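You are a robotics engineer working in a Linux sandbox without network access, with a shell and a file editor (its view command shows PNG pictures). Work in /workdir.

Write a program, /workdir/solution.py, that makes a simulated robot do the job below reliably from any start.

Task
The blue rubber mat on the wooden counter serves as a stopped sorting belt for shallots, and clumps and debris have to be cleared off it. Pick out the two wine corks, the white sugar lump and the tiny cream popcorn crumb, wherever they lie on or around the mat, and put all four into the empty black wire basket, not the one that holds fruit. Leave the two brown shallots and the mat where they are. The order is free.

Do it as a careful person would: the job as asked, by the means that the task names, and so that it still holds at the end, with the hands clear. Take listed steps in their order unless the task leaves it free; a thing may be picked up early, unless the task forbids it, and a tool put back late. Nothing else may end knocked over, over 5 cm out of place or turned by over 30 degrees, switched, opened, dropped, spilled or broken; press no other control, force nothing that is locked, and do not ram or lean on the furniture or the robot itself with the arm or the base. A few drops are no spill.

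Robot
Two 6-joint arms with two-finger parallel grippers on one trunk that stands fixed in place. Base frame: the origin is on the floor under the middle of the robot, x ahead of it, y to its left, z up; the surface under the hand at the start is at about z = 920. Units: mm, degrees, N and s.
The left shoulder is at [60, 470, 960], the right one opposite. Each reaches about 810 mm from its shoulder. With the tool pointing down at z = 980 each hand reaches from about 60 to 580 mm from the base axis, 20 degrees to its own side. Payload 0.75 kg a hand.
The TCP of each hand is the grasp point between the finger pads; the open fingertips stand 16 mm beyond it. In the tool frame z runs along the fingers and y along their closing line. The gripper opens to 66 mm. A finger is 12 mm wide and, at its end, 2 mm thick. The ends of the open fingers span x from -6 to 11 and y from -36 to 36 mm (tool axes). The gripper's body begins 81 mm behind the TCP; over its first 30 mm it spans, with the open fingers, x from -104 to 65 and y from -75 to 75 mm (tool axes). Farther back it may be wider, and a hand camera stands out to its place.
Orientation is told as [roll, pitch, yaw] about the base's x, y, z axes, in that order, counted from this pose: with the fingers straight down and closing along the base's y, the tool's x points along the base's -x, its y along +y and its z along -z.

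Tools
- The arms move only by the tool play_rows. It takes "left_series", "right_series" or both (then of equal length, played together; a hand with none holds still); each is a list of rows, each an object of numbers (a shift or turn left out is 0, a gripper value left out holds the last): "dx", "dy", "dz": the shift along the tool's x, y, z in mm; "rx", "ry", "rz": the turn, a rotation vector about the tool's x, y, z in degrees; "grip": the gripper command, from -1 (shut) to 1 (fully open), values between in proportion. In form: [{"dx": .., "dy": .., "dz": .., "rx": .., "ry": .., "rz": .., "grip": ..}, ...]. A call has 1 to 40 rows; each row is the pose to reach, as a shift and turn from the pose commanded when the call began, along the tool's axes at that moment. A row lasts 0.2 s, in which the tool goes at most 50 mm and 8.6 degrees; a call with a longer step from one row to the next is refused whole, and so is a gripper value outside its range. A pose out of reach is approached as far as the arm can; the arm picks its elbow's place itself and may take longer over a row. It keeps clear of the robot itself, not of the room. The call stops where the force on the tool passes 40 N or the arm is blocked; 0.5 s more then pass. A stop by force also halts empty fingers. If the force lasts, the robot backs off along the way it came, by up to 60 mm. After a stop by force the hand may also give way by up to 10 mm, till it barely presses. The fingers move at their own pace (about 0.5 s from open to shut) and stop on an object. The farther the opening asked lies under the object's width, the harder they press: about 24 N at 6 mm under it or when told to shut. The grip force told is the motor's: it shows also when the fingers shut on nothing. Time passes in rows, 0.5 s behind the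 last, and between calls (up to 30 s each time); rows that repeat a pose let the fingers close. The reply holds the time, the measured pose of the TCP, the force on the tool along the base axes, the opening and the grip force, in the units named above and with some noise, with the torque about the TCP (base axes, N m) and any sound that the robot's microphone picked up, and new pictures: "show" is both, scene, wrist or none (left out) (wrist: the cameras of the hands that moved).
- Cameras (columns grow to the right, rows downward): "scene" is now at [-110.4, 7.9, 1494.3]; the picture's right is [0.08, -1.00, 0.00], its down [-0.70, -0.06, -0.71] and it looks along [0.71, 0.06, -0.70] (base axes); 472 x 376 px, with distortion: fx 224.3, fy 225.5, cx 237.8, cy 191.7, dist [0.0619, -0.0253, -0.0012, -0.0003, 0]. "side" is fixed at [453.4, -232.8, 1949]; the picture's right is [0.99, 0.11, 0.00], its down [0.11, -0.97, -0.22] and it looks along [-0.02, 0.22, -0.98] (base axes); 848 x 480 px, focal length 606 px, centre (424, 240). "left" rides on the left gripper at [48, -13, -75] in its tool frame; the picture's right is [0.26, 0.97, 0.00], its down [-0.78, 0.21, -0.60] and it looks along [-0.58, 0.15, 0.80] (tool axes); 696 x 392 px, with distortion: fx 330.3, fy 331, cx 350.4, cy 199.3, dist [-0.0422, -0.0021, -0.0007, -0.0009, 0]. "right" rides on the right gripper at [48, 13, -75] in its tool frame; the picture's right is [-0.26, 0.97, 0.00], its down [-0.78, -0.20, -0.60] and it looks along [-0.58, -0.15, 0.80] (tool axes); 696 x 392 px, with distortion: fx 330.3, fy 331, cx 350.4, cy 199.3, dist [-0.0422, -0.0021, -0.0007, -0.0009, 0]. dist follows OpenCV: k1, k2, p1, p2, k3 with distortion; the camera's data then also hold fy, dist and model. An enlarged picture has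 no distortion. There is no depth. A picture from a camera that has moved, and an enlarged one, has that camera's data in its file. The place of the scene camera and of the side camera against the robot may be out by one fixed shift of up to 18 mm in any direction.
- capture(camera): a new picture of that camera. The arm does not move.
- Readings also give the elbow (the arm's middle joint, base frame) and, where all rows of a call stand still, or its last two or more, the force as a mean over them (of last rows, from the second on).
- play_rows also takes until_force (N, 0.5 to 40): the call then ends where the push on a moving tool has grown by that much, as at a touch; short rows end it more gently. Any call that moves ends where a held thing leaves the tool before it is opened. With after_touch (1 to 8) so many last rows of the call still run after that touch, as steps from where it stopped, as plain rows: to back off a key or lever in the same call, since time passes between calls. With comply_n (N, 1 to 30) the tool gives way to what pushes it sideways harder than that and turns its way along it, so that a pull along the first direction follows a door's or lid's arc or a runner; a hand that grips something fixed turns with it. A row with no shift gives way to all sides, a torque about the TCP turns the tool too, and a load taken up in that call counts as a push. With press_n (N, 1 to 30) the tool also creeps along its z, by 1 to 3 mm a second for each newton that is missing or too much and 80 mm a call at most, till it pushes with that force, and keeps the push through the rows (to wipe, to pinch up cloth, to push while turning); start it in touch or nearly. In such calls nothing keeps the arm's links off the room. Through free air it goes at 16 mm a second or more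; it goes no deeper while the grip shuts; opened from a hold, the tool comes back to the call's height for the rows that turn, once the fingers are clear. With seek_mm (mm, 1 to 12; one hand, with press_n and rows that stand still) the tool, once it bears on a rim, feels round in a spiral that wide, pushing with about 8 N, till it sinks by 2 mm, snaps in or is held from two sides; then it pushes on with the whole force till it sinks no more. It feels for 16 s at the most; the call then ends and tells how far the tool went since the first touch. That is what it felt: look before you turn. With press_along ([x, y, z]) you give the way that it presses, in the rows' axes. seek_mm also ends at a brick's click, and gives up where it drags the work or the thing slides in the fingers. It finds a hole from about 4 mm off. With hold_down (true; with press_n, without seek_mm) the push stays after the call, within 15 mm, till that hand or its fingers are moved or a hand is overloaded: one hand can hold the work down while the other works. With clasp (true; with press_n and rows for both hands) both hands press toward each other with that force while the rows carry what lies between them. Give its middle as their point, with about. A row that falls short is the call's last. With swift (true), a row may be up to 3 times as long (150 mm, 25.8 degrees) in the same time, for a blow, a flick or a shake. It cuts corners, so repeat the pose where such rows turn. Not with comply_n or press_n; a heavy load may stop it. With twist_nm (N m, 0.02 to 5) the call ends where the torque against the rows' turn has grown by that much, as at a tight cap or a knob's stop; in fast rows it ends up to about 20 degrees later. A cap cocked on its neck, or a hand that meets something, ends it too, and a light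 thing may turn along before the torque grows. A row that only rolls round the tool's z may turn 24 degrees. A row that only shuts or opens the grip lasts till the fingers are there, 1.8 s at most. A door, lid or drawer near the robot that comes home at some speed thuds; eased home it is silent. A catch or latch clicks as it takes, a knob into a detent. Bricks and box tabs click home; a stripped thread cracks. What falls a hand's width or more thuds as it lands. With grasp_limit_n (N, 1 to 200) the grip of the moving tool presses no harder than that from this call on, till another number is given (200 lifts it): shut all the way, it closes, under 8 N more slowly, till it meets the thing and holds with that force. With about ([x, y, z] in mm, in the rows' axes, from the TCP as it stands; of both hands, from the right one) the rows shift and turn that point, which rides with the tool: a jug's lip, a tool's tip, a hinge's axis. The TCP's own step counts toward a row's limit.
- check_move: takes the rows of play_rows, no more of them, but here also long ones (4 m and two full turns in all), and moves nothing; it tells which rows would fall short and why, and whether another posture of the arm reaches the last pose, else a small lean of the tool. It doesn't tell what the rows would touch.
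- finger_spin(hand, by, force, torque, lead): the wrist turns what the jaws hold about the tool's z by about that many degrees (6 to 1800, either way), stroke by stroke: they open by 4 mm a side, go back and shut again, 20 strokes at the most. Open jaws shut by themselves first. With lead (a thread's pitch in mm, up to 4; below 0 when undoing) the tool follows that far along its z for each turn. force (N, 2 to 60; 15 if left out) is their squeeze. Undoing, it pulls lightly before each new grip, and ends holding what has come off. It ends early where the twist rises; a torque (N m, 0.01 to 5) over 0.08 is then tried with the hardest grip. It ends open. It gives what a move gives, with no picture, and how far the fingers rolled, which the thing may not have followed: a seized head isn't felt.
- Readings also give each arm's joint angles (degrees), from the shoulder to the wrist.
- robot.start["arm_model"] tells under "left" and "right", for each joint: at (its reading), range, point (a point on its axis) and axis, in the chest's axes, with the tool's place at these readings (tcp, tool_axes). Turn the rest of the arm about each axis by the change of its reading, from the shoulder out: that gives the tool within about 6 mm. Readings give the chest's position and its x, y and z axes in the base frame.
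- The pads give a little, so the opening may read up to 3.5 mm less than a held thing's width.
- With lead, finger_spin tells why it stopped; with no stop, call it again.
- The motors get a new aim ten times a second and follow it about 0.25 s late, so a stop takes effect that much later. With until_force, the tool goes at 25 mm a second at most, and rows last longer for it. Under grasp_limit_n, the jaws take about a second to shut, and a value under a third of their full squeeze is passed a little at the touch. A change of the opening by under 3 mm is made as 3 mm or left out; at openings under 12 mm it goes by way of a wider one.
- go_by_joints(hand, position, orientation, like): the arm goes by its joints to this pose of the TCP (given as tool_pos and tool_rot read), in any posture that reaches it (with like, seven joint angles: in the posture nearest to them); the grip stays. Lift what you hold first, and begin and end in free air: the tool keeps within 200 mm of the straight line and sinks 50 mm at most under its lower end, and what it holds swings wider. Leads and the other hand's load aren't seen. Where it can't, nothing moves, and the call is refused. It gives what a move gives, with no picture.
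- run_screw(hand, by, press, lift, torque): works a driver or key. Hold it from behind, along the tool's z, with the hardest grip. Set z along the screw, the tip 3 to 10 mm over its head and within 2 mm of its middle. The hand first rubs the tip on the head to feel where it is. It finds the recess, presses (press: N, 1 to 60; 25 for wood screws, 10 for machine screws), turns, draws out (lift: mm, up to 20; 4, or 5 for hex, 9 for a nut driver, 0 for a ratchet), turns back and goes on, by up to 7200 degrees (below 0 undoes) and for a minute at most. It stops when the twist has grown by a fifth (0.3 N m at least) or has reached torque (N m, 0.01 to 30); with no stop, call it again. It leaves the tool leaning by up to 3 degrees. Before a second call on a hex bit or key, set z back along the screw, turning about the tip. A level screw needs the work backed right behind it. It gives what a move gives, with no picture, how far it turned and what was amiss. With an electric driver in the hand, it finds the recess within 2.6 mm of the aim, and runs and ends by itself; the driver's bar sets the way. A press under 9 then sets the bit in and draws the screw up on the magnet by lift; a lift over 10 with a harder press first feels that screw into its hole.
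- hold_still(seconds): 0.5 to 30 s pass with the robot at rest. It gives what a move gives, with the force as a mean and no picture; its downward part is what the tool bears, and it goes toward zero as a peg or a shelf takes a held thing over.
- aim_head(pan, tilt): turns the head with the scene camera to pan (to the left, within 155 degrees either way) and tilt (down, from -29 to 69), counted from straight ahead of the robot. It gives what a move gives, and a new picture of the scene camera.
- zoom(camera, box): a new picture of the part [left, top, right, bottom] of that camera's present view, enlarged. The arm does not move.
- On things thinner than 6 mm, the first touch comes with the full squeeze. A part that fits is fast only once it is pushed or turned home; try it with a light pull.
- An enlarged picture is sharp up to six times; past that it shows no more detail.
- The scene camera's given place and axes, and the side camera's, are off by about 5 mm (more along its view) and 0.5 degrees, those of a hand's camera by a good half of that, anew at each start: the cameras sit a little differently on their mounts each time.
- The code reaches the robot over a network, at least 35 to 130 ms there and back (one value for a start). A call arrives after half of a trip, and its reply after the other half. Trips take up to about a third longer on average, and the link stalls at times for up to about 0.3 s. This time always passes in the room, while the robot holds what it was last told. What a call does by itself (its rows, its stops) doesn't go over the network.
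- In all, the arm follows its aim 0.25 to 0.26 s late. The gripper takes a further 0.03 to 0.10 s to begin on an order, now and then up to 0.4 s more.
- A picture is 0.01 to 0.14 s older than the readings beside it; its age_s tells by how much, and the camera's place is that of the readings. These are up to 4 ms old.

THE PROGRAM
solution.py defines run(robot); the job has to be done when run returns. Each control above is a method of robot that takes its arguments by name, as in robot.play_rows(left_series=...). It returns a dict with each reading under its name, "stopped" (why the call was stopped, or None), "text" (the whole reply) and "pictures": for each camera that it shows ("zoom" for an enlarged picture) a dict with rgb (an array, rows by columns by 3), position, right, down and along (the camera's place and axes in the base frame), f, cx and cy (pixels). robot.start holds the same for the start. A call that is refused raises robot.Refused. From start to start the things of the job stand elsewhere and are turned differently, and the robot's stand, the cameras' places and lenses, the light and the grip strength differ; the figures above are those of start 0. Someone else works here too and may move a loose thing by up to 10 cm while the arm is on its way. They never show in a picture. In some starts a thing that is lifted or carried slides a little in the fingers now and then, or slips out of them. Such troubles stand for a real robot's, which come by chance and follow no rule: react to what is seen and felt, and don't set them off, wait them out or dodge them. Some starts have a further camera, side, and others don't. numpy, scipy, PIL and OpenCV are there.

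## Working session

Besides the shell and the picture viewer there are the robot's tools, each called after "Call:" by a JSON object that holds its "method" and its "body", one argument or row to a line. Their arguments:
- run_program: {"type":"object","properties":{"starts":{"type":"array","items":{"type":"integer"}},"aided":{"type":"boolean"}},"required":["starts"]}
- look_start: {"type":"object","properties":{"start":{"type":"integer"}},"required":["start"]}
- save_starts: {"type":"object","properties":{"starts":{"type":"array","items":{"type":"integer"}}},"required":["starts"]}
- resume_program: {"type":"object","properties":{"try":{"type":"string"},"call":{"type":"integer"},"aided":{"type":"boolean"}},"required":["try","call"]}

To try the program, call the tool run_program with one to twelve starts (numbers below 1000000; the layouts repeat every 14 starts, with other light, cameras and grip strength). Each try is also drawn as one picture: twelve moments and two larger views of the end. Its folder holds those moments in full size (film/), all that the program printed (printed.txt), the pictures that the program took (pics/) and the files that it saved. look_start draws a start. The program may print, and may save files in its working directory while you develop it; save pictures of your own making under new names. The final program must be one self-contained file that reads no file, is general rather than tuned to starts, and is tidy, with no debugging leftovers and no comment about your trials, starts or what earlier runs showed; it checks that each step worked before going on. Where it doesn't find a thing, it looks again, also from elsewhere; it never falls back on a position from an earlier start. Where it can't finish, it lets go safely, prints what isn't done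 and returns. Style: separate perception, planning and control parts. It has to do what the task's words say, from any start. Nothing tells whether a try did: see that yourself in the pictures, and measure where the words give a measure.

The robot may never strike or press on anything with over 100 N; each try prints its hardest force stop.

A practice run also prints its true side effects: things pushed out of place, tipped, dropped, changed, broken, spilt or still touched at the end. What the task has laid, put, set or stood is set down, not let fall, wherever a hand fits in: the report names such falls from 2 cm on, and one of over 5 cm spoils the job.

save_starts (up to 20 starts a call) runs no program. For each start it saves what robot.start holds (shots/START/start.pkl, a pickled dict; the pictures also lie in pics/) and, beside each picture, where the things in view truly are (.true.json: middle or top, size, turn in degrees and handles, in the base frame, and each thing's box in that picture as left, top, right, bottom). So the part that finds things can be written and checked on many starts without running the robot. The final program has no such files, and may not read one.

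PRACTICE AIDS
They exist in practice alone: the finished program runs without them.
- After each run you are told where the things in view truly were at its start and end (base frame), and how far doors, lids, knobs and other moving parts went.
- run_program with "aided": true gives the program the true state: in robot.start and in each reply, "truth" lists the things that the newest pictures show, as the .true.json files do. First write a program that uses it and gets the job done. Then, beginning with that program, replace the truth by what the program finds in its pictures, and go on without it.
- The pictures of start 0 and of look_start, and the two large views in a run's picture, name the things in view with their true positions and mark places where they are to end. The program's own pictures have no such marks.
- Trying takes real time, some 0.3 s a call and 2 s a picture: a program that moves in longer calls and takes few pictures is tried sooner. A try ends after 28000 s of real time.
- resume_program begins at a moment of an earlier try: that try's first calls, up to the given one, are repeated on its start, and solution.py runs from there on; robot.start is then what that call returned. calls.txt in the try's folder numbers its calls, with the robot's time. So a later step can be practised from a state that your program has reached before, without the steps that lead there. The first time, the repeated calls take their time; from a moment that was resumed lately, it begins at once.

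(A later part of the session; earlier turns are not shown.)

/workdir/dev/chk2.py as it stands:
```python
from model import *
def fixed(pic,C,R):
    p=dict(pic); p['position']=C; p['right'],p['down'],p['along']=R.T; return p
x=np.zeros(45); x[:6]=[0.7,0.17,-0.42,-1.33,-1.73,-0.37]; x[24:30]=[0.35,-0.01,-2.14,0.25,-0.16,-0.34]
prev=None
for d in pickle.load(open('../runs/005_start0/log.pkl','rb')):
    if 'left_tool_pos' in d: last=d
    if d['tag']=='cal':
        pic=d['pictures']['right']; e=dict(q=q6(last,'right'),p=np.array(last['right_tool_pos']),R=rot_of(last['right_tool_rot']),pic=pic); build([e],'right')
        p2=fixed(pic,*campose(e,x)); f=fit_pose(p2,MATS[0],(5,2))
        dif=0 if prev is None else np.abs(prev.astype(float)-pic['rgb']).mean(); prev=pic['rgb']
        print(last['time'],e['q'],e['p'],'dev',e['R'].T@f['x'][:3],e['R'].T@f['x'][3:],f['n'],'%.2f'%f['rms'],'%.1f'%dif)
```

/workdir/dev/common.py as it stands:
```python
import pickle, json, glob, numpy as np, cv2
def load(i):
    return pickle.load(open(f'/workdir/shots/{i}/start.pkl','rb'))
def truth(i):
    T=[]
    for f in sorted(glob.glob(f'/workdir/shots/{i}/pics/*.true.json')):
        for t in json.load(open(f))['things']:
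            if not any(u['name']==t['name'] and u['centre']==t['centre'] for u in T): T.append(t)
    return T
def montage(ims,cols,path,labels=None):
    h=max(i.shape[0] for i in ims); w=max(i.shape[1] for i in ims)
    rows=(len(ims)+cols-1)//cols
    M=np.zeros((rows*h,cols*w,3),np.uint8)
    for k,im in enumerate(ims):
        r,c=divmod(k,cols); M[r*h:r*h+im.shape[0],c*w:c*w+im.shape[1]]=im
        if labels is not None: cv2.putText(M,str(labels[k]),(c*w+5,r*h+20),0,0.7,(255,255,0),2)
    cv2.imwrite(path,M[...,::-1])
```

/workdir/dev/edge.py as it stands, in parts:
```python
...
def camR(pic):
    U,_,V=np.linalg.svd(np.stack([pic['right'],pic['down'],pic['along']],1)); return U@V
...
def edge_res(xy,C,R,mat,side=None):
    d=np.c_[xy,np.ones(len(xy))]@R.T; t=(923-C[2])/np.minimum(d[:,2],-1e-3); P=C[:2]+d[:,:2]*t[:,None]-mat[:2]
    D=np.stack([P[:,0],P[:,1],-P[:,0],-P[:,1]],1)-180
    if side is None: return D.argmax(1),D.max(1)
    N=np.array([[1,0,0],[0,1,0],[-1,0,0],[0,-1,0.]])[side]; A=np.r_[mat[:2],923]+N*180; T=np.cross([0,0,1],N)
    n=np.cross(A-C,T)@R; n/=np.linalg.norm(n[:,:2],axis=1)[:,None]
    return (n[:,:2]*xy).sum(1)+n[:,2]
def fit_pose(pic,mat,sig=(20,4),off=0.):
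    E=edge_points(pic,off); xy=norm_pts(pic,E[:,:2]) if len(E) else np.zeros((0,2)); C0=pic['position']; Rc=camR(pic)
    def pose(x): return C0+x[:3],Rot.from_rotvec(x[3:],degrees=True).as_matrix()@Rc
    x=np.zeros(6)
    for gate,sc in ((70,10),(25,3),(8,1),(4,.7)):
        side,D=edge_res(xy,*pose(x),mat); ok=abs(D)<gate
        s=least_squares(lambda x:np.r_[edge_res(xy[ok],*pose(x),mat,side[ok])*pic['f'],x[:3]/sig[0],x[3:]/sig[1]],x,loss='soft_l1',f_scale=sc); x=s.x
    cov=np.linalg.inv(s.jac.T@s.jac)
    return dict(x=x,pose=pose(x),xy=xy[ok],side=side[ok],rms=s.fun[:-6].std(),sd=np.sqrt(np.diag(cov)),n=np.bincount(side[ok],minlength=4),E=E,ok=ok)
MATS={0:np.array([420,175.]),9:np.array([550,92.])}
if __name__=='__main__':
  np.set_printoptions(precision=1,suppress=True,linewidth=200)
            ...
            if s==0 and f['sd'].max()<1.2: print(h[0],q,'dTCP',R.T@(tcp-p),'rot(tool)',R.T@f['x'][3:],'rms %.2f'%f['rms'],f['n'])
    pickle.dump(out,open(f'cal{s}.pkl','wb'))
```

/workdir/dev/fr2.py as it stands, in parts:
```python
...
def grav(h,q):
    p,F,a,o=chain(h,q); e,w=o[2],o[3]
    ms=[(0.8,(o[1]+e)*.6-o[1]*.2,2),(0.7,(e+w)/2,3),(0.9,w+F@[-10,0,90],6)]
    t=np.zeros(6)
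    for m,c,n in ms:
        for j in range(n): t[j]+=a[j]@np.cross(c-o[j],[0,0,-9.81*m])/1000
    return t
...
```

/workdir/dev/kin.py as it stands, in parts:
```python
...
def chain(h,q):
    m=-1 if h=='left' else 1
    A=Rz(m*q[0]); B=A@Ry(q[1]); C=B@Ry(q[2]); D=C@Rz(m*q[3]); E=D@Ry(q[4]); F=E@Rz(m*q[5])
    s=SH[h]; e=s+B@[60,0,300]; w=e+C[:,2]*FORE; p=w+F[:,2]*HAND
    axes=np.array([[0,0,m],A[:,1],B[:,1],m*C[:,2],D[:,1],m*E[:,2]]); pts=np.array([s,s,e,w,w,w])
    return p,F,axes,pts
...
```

```bash
cd /workdir/dev; export OMP_NUM_THREADS=1 OPENBLAS_NUM_THREADS=1; sed 's/005_start0/004_start0/; s/if d\[.tag.\]==.cal.:/if d["tag"]=="cal" and "right" in d["pictures"]:/' chk2.py > chk3.py; python3 chk3.py 2>/dev/null | cut -c1-170 | head -24; cat > chk4.py <<'E'
from edge import *
np.set_printoptions(precision=2,suppress=True,linewidth=200)
for r in ('002','003','004','005'):
    d=pickle.load(open(f'../runs/{r}_start0/log.pkl','rb'))[0]
    for c in ('left','scene','side'):
        f=fit_pose(d['pictures'][c],MATS[0]); print(r,c,f['x'],f['n'])
E
python3 chk4.py
```

```text
84.2 [ 65.8  15.5  53.6   5.4 108.1  -3.7] [ 219.3  -72.9 1141. ] dev [ 0.96  5.8  -1.78] [-0.07  0.16  0.07] [ 8 34 42 20] 0.18 0.0
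85.7 [ 78.   18.1  57.8  -4.3 100.9   9.2] [ 168.3  -31.  1100.8] dev [1.62 5.82 0.45] [-0.04 -0.03  0.07] [ 4 26 46 30] 0.23 27.6
87.5 [62.1  3.4 76.1 -0.7 75.2 15.9] [ 276.1  -66.6 1130.2] dev [ 3.98  4.88 -2.27] [ 0.07 -0.1   0.05] [19 16 17 28] 0.19 60.5
89.7 [ 67.1  17.3  56.7   4.9 102.1  59.2] [ 218.9  -51.  1113.3] dev [ 5.7   0.81 -1.1 ] [-0.07  0.15  0.17] [24  2 71 52] 0.16 54.1
90.7 [ 68.   17.2  57.5   4.9 101.2  59.9] [ 212.8  -47.3 1109.4] dev [ 5.64  1.02 -1.37] [-0.08  0.15  0.2 ] [26  2 74 52] 0.15 21.8
91.7 [ 68.5  17.2  57.8   4.9 101.1  60.4] [ 208.7  -46.1 1108. ] dev [ 5.64  1.22 -0.98] [-0.07  0.12  0.19] [25  3 78 51] 0.15 13.9
94.3 [ 65.9  18.4  56.    7.  108.4   3. ] [ 215.   -67.9 1108.3] dev [ 1.9   5.63 -0.1 ] [-0.02  0.11  0.11] [ 6 32 41 20] 0.23 50.7
95.7 [ 69.2  18.3  55.4  -4.8 105.3  -6.2] [ 231.7  -62.1 1111.2] dev [ 0.72  6.23 -1.84] [-0.    0.17  0.03] [ 9 38 51 31] 0.19 38.7
97.5 [57.9 23.1 51.3 -4.  82.4  2.7] [ 358.7  -19.7 1109.9] dev [ 3.31  5.22 -2.51] [0.13 0.03 0.16] [29 18 18 10] 0.57 61.5
99.1 [ 60.1  31.7  39.3  -8.2 108.8  -2.4] [ 328.6  -56.4 1083.7] dev [ 3.06  5.71 -0.47] [0.1  0.03 0.13] [24 29 34 55] 0.24 55.6
100.1 [ 60.1  33.1  35.8  -8.3 110.8  -3.1] [ 329.8  -55.3 1088.8] dev [ 2.76  5.13 -0.83] [0.04 0.09 0.1 ] [22 24 35 54] 0.18 20.5
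101.1 [ 59.4  34.7  33.6  -8.3 111.3  -3.9] [ 337.4  -54.1 1085.8] dev [ 2.96  5.41 -0.74] [0.07 0.09 0.11] [24 27 29 52] 0.21 20.0
103.5 [74.4 16.5 67.3 -8.2 88.1 64.4] [ 213.6  -26.4 1068.1] dev [ 6.01  0.94 -1.48] [-0.03 -0.02  0.18] [29  0 84 52] 0.14 47.3
106.9 [ 55.8  26.9  46.6  13.2  93.9 -42.1] [ 313.9  -15.5 1096.4] dev [0.33 7.12 0.28] [0.24 0.01 0.06] [15 32 55  0] 0.17 57.4
108.1 [ 63.6  12.7  73.6   2.6  80.1 -36.7] [ 261.2  -44.7 1064.7] dev [-2.35  6.04 -2.33] [-0.12  0.25  0.1 ] [11 24 57 82] 0.14 25.4
110.3 [71.7 24.  50.3 -7.  81.9 19.5] [ 254.    40.2 1109.1] dev [ 3.83  5.1  -1.  ] [ 0.06 -0.12  0.06] [25 17 20 32] 0.18 59.3
111.3 [71.9 24.  50.3 -7.1 81.9 19.7] [ 253.1   40.6 1109.1] dev [ 3.76  5.   -1.1 ] [ 0.06 -0.1   0.06] [25 18 20 33] 0.20 3.6
112.3 [71.9 24.1 50.  -7.1 82.4 19.6] [ 252.9   39.6 1110.3] dev [ 3.99  5.13 -1.26] [ 0.1  -0.13  0.03] [25 17 21 32] 0.18 6.0
114.7 [ 46.5  26.   46.5  18.7  93.6 -50.9] [ 369.   -52.  1109.4] dev [-0.03  0.39  0.3 ] [-0.38 -0.03 -0.26] [ 4 35  0  0] 0.09 56.9
116.7 [71.4  1.1 83.1 -3.2 79.8 11.6] [ 204.2  -76.4 1097.3] dev [ 2.5   5.84 -1.22] [ 0.   -0.06  0.12] [ 9 24 30 23] 0.18 56.2
118.5 [ 83.1   3.7  72.7 -19.6  87.5  55.2] [ 177.5  -58.4 1145.7] dev [ 4.64  3.11 -3.63] [0.03 0.08 0.  ] [21 12 41 40] 0.16 46.1
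120.1 [69.1 28.2 45.5 -4.2 97.9 25.3] [ 255.9    2.5 1083.3] dev [ 4.32  4.08 -0.29] [-0.07 -0.07  0.13] [26 11 32 34] 0.10 38.9
121.1 [68.9 29.5 43.2 -4.2 98.9 25. ] [ 258.9    5.1 1083.8] dev [4.41 4.03 0.06] [-0.03 -0.07  0.12] [27 12 32 32] 0.12 18.9
122.1 [ 68.9  30.9  40.7  -4.1 100.   25. ] [ 260.2    8.8 1084.5] dev [ 4.36  3.9  -0.36] [-0.02 -0.04  0.09] [25 12 33 34] 0.13 10.6
002 left [-0.98  2.1  -2.43 -2.12  1.06  1.5 ] [36 55 21 25]
002 scene [10.35 -3.38 -5.82 -0.4   0.12 -0.31] [ 8 14 25 13]
002 side [  5.52 -16.02 -12.43   0.18   0.23   0.21] [40 44 42 31]
003 left [-0.98  2.1  -2.43 -2.12  1.06  1.5 ] [36 55 21 25]
003 scene [10.35 -3.38 -5.82 -0.4   0.12 -0.31] [ 8 14 25 13]
003 side [  5.52 -16.02 -12.43   0.18   0.23   0.21] [40 44 42 31]
004 left [-0.98  2.1  -2.43 -2.12  1.06  1.5 ] [36 55 21 25]
004 scene [10.35 -3.38 -5.82 -0.4   0.12 -0.31] [ 8 14 25 13]
004 side [  5.52 -16.02 -12.43   0.18   0.23   0.21] [40 44 42 31]
005 left [-0.98  2.1  -2.43 -2.12  1.06  1.5 ] [36 55 21 25]
005 scene [10.35 -3.38 -5.82 -0.4   0.12 -0.31] [ 8 14 25 13]
005 side [  5.52 -16.02 -12.43   0.18   0.23   0.21] [40 44 42 31]
```

```bash
cd /workdir/dev; export OMP_NUM_THREADS=1 OPENBLAS_NUM_THREADS=1; cat > model3.py <<'E'
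from edge import *
from fr2 import grav
np.set_printoptions(precision=2,suppress=True,linewidth=220)
names=['off']*6+['flex']*2+['cam']*3+['camrot']*3+['base']*3+['tilt']*2+['len']*2
def basis(d,h):
    p,F,a,o=chain(h,d['q']); C=d['pic']['position']; g=grav(h,d['q']); R=d['R']; k=np.pi/180; T=[]
    for j in range(6): T.append(np.r_[np.cross(a[j],C-o[j]),a[j]]*k)
    T+=[T[1]*(g[1]-5),T[4]*g[4]]
    T+=[np.r_[R[:,i],0,0,0] for i in range(3)]+[np.r_[0,0,0,R[:,i]*k] for i in range(3)]+[np.r_[e,0,0,0] for e in np.eye(3)]
    T+=[np.r_[np.cross(e,C-o[0]),e]*k for e in np.eye(3)[:2]]
    T+=[np.r_[(o[2]-o[1])/306,0,0,0],np.r_[(o[3]-o[2])/300,0,0,0]]
    return np.array(T).T
def fit(D,mat,sig):
    x=np.zeros(len(sig))
    for it in range(8):
        A=[];b=[]
        for d in D:
            t=d['B']@x
            def r(t): return edge_res(d['f']['xy'],d['pic']['position']+t[:3],Rot.from_rotvec(t[3:]).as_matrix()@d['Rc'],mat,d['f']['side'])*330
            r0=r(t); A.append(np.stack([(r(t+e)-r0)/e.sum() for e in np.diag([.01]*3+[1e-5]*3)],1)@d['B']); b.append(r0)
        A=np.vstack(A); b=np.concatenate(b); w=1/(1+(b/max(.5,20/3**it))**2)
        H=A.T@(A*w[:,None])+np.diag(1/sig**2); x-=np.linalg.solve(H,A.T@(w*b)+x/sig**2)
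    return x,np.sqrt(np.mean(np.minimum(b*b,1)))
if __name__=='__main__':
  for s in (0,9):
    A=pickle.load(open(f'cal{s}.pkl','rb'))
    for h in ('left','right'):
        D=[d for d in A if d['h']==h and len(d['f']['xy'])>20 and d['f']['rms']<.5]
        for d in D: d['B']=basis(d,h); d['Rc']=camR(d['pic'])
        print('==',s,h)
        for use in ('','f','t','l','ftl'):
            sig=np.r_[[3]*6,np.array([.2,2])*('f' in use),[4]*3,[.3]*3,[10]*3,np.ones(2)*('t' in use),np.ones(2)*3*('l' in use)]+1e-5
            x,r=fit(D,MATS[s],sig); print('%4s %.3f'%(use,r),x[:6],x[6:8],'cam',x[8:11],x[11:14],'base',x[14:17],x[17:19],x[19:])
E
python3 model3.py
```

```text
== 0 left
     0.247 [-0.71 -0.31  0.65  2.6  -1.3   1.99] [0. 0.] cam [0.01 2.   6.88] [-0.11  0.01 -0.15] base [-1.12  2.43  3.79] [-0.  0.] [ 0. -0.]
   f 0.236 [-0.68 -0.38  0.77  2.6  -1.38  2.03] [0.01 0.12] cam [-0.19  1.98  7.31] [-0.12  0.04 -0.13] base [-1.07  2.48  4.36] [-0.  0.] [ 0. -0.]
   t 0.213 [-0.74  0.    0.63  2.62 -1.32  1.95] [0. 0.] cam [-0.28  2.24  6.5 ] [-0.07  0.06 -0.15] base [-1.41  2.65  3.06] [-0.26 -0.22] [ 0. -0.]
   l 0.240 [-0.71 -0.3   0.7   2.6  -1.37  2.01] [0. 0.] cam [-0.04  2.    6.84] [-0.11  0.02 -0.13] base [-1.04  2.27  4.02] [-0.  0.] [ 0.07 -0.48]
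 ftl 0.211 [-0.73 -0.05  0.67  2.62 -1.33  1.98] [0.01 0.07] cam [-0.34  2.24  6.86] [-0.08  0.07 -0.14] base [-1.44  2.71  3.34] [-0.24 -0.21] [0.1  0.16]
== 0 right
     0.275 [ 0.49  0.37 -0.41 -1.39 -2.1  -0.72] [ 0. -0.] cam [-1.31 -0.21 -2.17] [ 0.18  0.02 -0.08] base [-9.55 -1.6   1.51] [-0. -0.] [0. 0.]
   f 0.274 [ 0.49  0.26 -0.34 -1.39 -2.12 -0.72] [ 0.01 -0.03] cam [-1.37 -0.21 -2.29] [ 0.18  0.04 -0.08] base [-9.46 -1.37  1.16] [-0. -0.] [0. 0.]
   t 0.264 [ 0.46  0.21 -0.45 -1.34 -2.05 -0.75] [ 0. -0.] cam [-1.2  -0.26 -2.1 ] [ 0.16 -0.02 -0.06] base [-9.51 -1.43  1.39] [-0.2  -0.02] [ 0. -0.]
   l 0.267 [ 0.47  0.46 -0.48 -1.37 -2.06 -0.74] [ 0. -0.] cam [-1.18 -0.22 -1.9 ] [ 0.17  0.01 -0.06] base [-9.86 -2.39  1.64] [-0. -0.] [1.33 0.07]
 ftl 0.257 [ 0.45  0.06 -0.36 -1.33 -2.05 -0.77] [ 0.02 -0.03] cam [-1.22 -0.27 -2.11] [ 0.15  0.   -0.05] base [-9.49 -1.42  0.99] [-0.22 -0.02] [0.51 0.07]
== 9 left
     0.235 [-0.81 -0.09 -0.07  2.32 -0.29 -3.51] [0. 0.] cam [-4.6   2.01  2.89] [ 0.36 -0.12  0.03] base [-1.73  1.25  1.1 ] [-0.  0.] [ 0. -0.]
   f 0.227 [-0.81 -0.29  0.1   2.32 -0.37 -3.5 ] [0.02 0.02] cam [-4.91  1.87  2.89] [ 0.35 -0.08  0.03] base [-1.55  1.16  0.67] [-0.  0.] [ 0. -0.]
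   t 0.209 [-0.77 -0.04 -0.09  2.28 -0.29 -3.49] [0. 0.] cam [-4.81  1.77  2.72] [ 0.32 -0.09  0.04] base [-1.67  1.77 -0.21] [-0.2  -0.02] [ 0. -0.]
   l 0.230 [-0.81 -0.08 -0.07  2.32 -0.32 -3.51] [0. 0.] cam [-4.71  1.92  2.86] [ 0.35 -0.11  0.03] base [-1.73  1.24  0.95] [-0.  0.] [ 0.43 -0.46]
 ftl 0.203 [-0.77 -0.04 -0.11  2.28 -0.3  -3.5 ] [-0.    0.08] cam [-4.91  1.64  3.01] [ 0.31 -0.08  0.03] base [-1.75  1.88 -0.28] [-0.19 -0.  ] [ 0.48 -0.29]
== 9 right
     0.269 [ 0.87  0.4  -0.16 -2.58 -0.2   1.29] [-0. -0.] cam [ 0.05 -1.26 -0.54] [ 0.24 -0.01 -0.  ] base [-1.67  0.36  1.87] [-0. -0.] [0. 0.]
   f 0.263 [ 0.85  0.41 -0.2  -2.6  -0.06  1.28] [-0.01 -0.17] cam [ 0.31 -1.34 -1.19] [ 0.21 -0.06 -0.01] base [-1.46  0.88  1.09] [-0. -0.] [0. 0.]
   t 0.188 [ 0.81  0.53 -0.24 -2.47 -0.13  1.26] [-0. -0.] cam [-0.23 -2.02 -1.31] [0.11 0.06 0.02] base [-1.56  0.67  0.3 ] [-0.06 -0.34] [0. 0.]
   l 0.265 [ 0.87  0.46 -0.23 -2.58 -0.11  1.28] [-0. -0.] cam [ 0.25 -1.25 -0.27] [ 0.23 -0.02  0.  ] base [-2.32 -0.54  1.97] [-0. -0.] [0.74 0.99]
 ftl 0.184 [ 0.81  0.44 -0.2  -2.48 -0.02  1.26] [ 0.01 -0.06] cam [-0.12 -2.   -1.41] [0.11 0.04 0.02] base [-1.74  0.45 -0.25] [-0.04 -0.34] [0.07 1.04]
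```

```bash
cd /workdir; ls -la . dev view runs; cat dev/common.py dev/lib0.py dev/kin.py
```

```text
.:
total 40
drwxr-xr-x  8 agent agent 4096 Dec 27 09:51 .
drwxr-xr-x 22 root  root  4096 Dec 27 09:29 ..
drwxr-xr-x  2 agent agent 4096 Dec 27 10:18 dev
drwxr-xr-x  2 agent agent 4096 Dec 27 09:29 pics
drwxr-xr-x  7 agent agent 4096 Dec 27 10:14 runs
drwxr-xr-x 22 agent agent 4096 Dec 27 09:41 shots
-rw-r--r--  1 agent agent 3835 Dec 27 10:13 solution.py
drwxr-xr-x  3 agent agent 4096 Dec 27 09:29 start0
drwxr-xr-x  2 agent agent 4096 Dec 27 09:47 view

dev:
total 6200
drwxr-xr-x 2 agent agent    4096 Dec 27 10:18 .
drwxr-xr-x 8 agent agent    4096 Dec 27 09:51 ..
-rw-r--r-- 1 agent agent    1018 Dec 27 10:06 bowl.py
-rw-r--r-- 1 agent agent     880 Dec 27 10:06 bowl2.py
-rw-r--r-- 1 agent agent 5030420 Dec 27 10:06 bowlpics.pkl
-rw-r--r-- 1 agent agent  607955 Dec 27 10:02 cal0.pkl
-rw-r--r-- 1 agent agent  623936 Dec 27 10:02 cal9.pkl
-rw-r--r-- 1 agent agent    1230 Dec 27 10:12 chk.py
-rw-r--r-- 1 agent agent     800 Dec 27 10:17 chk2.py
-rw-r--r-- 1 agent agent     829 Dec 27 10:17 chk3.py
-rw-r--r-- 1 agent agent     288 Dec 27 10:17 chk4.py
-rw-r--r-- 1 agent agent     796 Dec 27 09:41 common.py
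-rw-r--r-- 1 agent agent    4036 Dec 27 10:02 edge.py
-rw-r--r-- 1 agent agent    3285 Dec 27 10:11 fing.py
-rw-r--r-- 1 agent agent     846 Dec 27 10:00 fr.py
-rw-r--r-- 1 agent agent    1665 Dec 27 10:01 fr2.py
-rw-r--r-- 1 agent agent    1530 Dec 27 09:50 geo.py
-rw-r--r-- 1 agent agent    1220 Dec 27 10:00 kin.py
-rw-r--r-- 1 agent agent    2666 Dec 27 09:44 lib0.py
-rw-r--r-- 1 agent agent    1914 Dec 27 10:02 model.py
-rw-r--r-- 1 agent agent     781 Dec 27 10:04 model2.py
-rw-r--r-- 1 agent agent    1884 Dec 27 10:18 model3.py

runs:
total 28
drwxr-xr-x 7 agent agent 4096 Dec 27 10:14 .
drwxr-xr-x 8 agent agent 4096 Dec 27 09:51 ..
drwxr-xr-x 4 agent agent 4096 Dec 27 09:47 002_start0
drwxr-xr-x 4 agent agent 4096 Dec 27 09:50 003_start0
drwxr-xr-x 4 agent agent 4096 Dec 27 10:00 004_start0
drwxr-xr-x 4 agent agent 4096 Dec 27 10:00 004_start9
drwxr-xr-x 4 agent agent 4096 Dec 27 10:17 005_start0

view:
total 13568
drwxr-xr-x 2 agent agent    4096 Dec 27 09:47 .
drwxr-xr-x 8 agent agent    4096 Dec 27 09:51 ..
-rw-r--r-- 1 agent agent 2001853 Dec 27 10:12 a.png
-rw-r--r-- 1 agent agent 3006966 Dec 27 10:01 b.png
-rw-r--r-- 1 agent agent 3817474 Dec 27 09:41 scenes.png
-rw-r--r-- 1 agent agent 5049567 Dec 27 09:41 sides.png
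import pickle, json, glob, numpy as np, cv2
def load(i):
    return pickle.load(open(f'/workdir/shots/{i}/start.pkl','rb'))
def truth(i):
    T=[]
    for f in sorted(glob.glob(f'/workdir/shots/{i}/pics/*.true.json')):
        for t in json.load(open(f))['things']:
            if not any(u['name']==t['name'] and u['centre']==t['centre'] for u in T): T.append(t)
    return T
def montage(ims,cols,path,labels=None):
    h=max(i.shape[0] for i in ims); w=max(i.shape[1] for i in ims)
    rows=(len(ims)+cols-1)//cols
    M=np.zeros((rows*h,cols*w,3),np.uint8)
    for k,im in enumerate(ims):
        r,c=divmod(k,cols); M[r*h:r*h+im.shape[0],c*w:c*w+im.shape[1]]=im
        if labels is not None: cv2.putText(M,str(labels[k]),(c*w+5,r*h+20),0,0.7,(255,255,0),2)
    cv2.imwrite(path,M[...,::-1])
import numpy as np, pickle
from scipy.spatial.transform import Rotation as Rot
R0=np.diag([-1.,1,-1])
def rot_of(rpy): return Rot.from_euler('xyz',rpy,degrees=True).as_matrix()@R0
def frame(yaw,lean=0,side=0,spin=0):
    return Rot.from_euler('ZYX',[yaw,-lean,side],degrees=True).as_matrix()@R0@Rot.from_euler('z',spin,degrees=True).as_matrix()
SH={'left':np.array([60,470,960.]),'right':np.array([60,-470,960.])}
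def radial(hand,p): d=np.array(p)-SH[hand]; return np.degrees(np.arctan2(d[1],d[0]))
class X:
    def __init__(s,robot):
        s.r=robot; s.last=robot.start; s.log=[]; s.rec('start',robot.start)
    def rec(s,tag,r):
        d={k:v for k,v in r.items() if k!='pictures'}; d['tag']=tag
        d['pictures']={c:dict(p) for c,p in r.get('pictures',{}).items()}
        s.log.append(d)
        if 'left_tool_pos' in r: s.last=r
        return r
    def pose(s,h): return np.array(s.last[h+'_tool_pos'],float),rot_of(s.last[h+'_tool_rot'])
    def rel(s,h,d,w,grip=None,step=35,tag='move',hold=0,**kw):
        n=int(max(1,np.ceil(np.linalg.norm(d)/step),np.ceil(np.linalg.norm(w)/7)))
        rows=[]
        for i in list(range(1,n+1))+[n]*hold:
            t=i/n; row=dict(zip(('dx','dy','dz','rx','ry','rz'),map(float,np.r_[np.array(d)*t,np.array(w)*t])))
            if grip is not None: row['grip']=grip
            rows.append(row)
        r=s.rec(tag,s.r.play_rows(**{h+'_series':rows},**kw))
        s.log[-1]['cmd']=(h,np.array(d),np.array(w))
        return r
    def goto(s,h,p,R,it=1,**kw):
        for _ in range(it):
            p0,Rm=s.pose(h)
            r=s.rel(h,Rm.T@(np.array(p)-p0),Rot.from_matrix(Rm.T@R).as_rotvec(degrees=True),**kw)
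            p1,R1=s.pose(h)
            print(h,'t',r['time'],'err',np.round(p1-p,1),np.round(Rot.from_matrix(R1@R.T).as_rotvec(degrees=True),1),'F',r[h+'_force'],'q',r[h+'_joint angles'],r['stopped'])
        return r
    def cap(s,c,tag='cap'): return s.rec(tag,s.r.capture(camera=c))
    def zoom(s,c,box,tag='zoom'): return s.rec(tag,s.r.zoom(camera=c,box=[int(b) for b in box]))
    def save(s): pickle.dump(s.log,open('log.pkl','wb'))
def proj(pic,P):
    d=np.atleast_2d(P)-pic['position']; z=d@pic['along']; x=d@pic['right']/z; y=d@pic['down']/z
    if 'dist' in pic:
        k1,k2,p1,p2,k3=pic['dist']; r2=x*x+y*y; k=1+k1*r2+k2*r2*r2+k3*r2**3
        x,y=x*k+2*p1*x*y+p2*(r2+2*x*x),y*k+p1*(r2+2*y*y)+2*p2*x*y
    return np.stack([pic['cx']+pic['f']*x,pic['cy']+pic.get('fy',pic['f'])*y],-1)
def box_at(pic,P,half):
    u,v=proj(pic,P)[0]; h,w=pic['rgb'].shape[:2]; d=np.linalg.norm(np.array(P)-pic['position']); a=half*pic['f']/d
    return [max(0,u-a),max(0,v-a),min(w,u+a),min(h,v+a)]
import numpy as np
from scipy.spatial.transform import Rotation as Rot
from lib0 import *
UP=np.hypot(300,60); FORE=300.; HAND=199.7; BEND=np.degrees(np.arctan2(60,300))
def Rx(a): a=np.radians(a); c,s=np.cos(a),np.sin(a); return np.array([[1,0,0],[0,c,-s],[0,s,c]])
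def Ry(a): a=np.radians(a); c,s=np.cos(a),np.sin(a); return np.array([[c,0,s],[0,1,0],[-s,0,c]])
def Rz(a): a=np.radians(a); c,s=np.cos(a),np.sin(a); return np.array([[c,-s,0],[s,c,0],[0,0,1]])
def q6(r,h): q=np.array(r[h+'_joint angles']); return q[[0,1,3,4,5,6]]
def chain(h,q):
    m=-1 if h=='left' else 1
    A=Rz(m*q[0]); B=A@Ry(q[1]); C=B@Ry(q[2]); D=C@Rz(m*q[3]); E=D@Ry(q[4]); F=E@Rz(m*q[5])
    s=SH[h]; e=s+B@[60,0,300]; w=e+C[:,2]*FORE; p=w+F[:,2]*HAND
    axes=np.array([[0,0,m],A[:,1],B[:,1],m*C[:,2],D[:,1],m*E[:,2]]); pts=np.array([s,s,e,w,w,w])
    return p,F,axes,pts
def fk(h,q): return chain(h,q)[:2]
def jac(h,q):
    p,F,a,o=chain(h,q); return np.vstack([np.cross(a,p-o).T,a.T])
def ik(h,p,R,q):
    q=np.array(q,float)
    for _ in range(30):
        p0,R0_=fk(h,q); e=np.r_[p-p0,200*Rot.from_matrix(R@R0_.T).as_rotvec()]
        J=jac(h,q); J[3:]*=200
        q+=np.degrees(np.linalg.solve(J.T@J+np.eye(6)*1,J.T@e))
    return q
```

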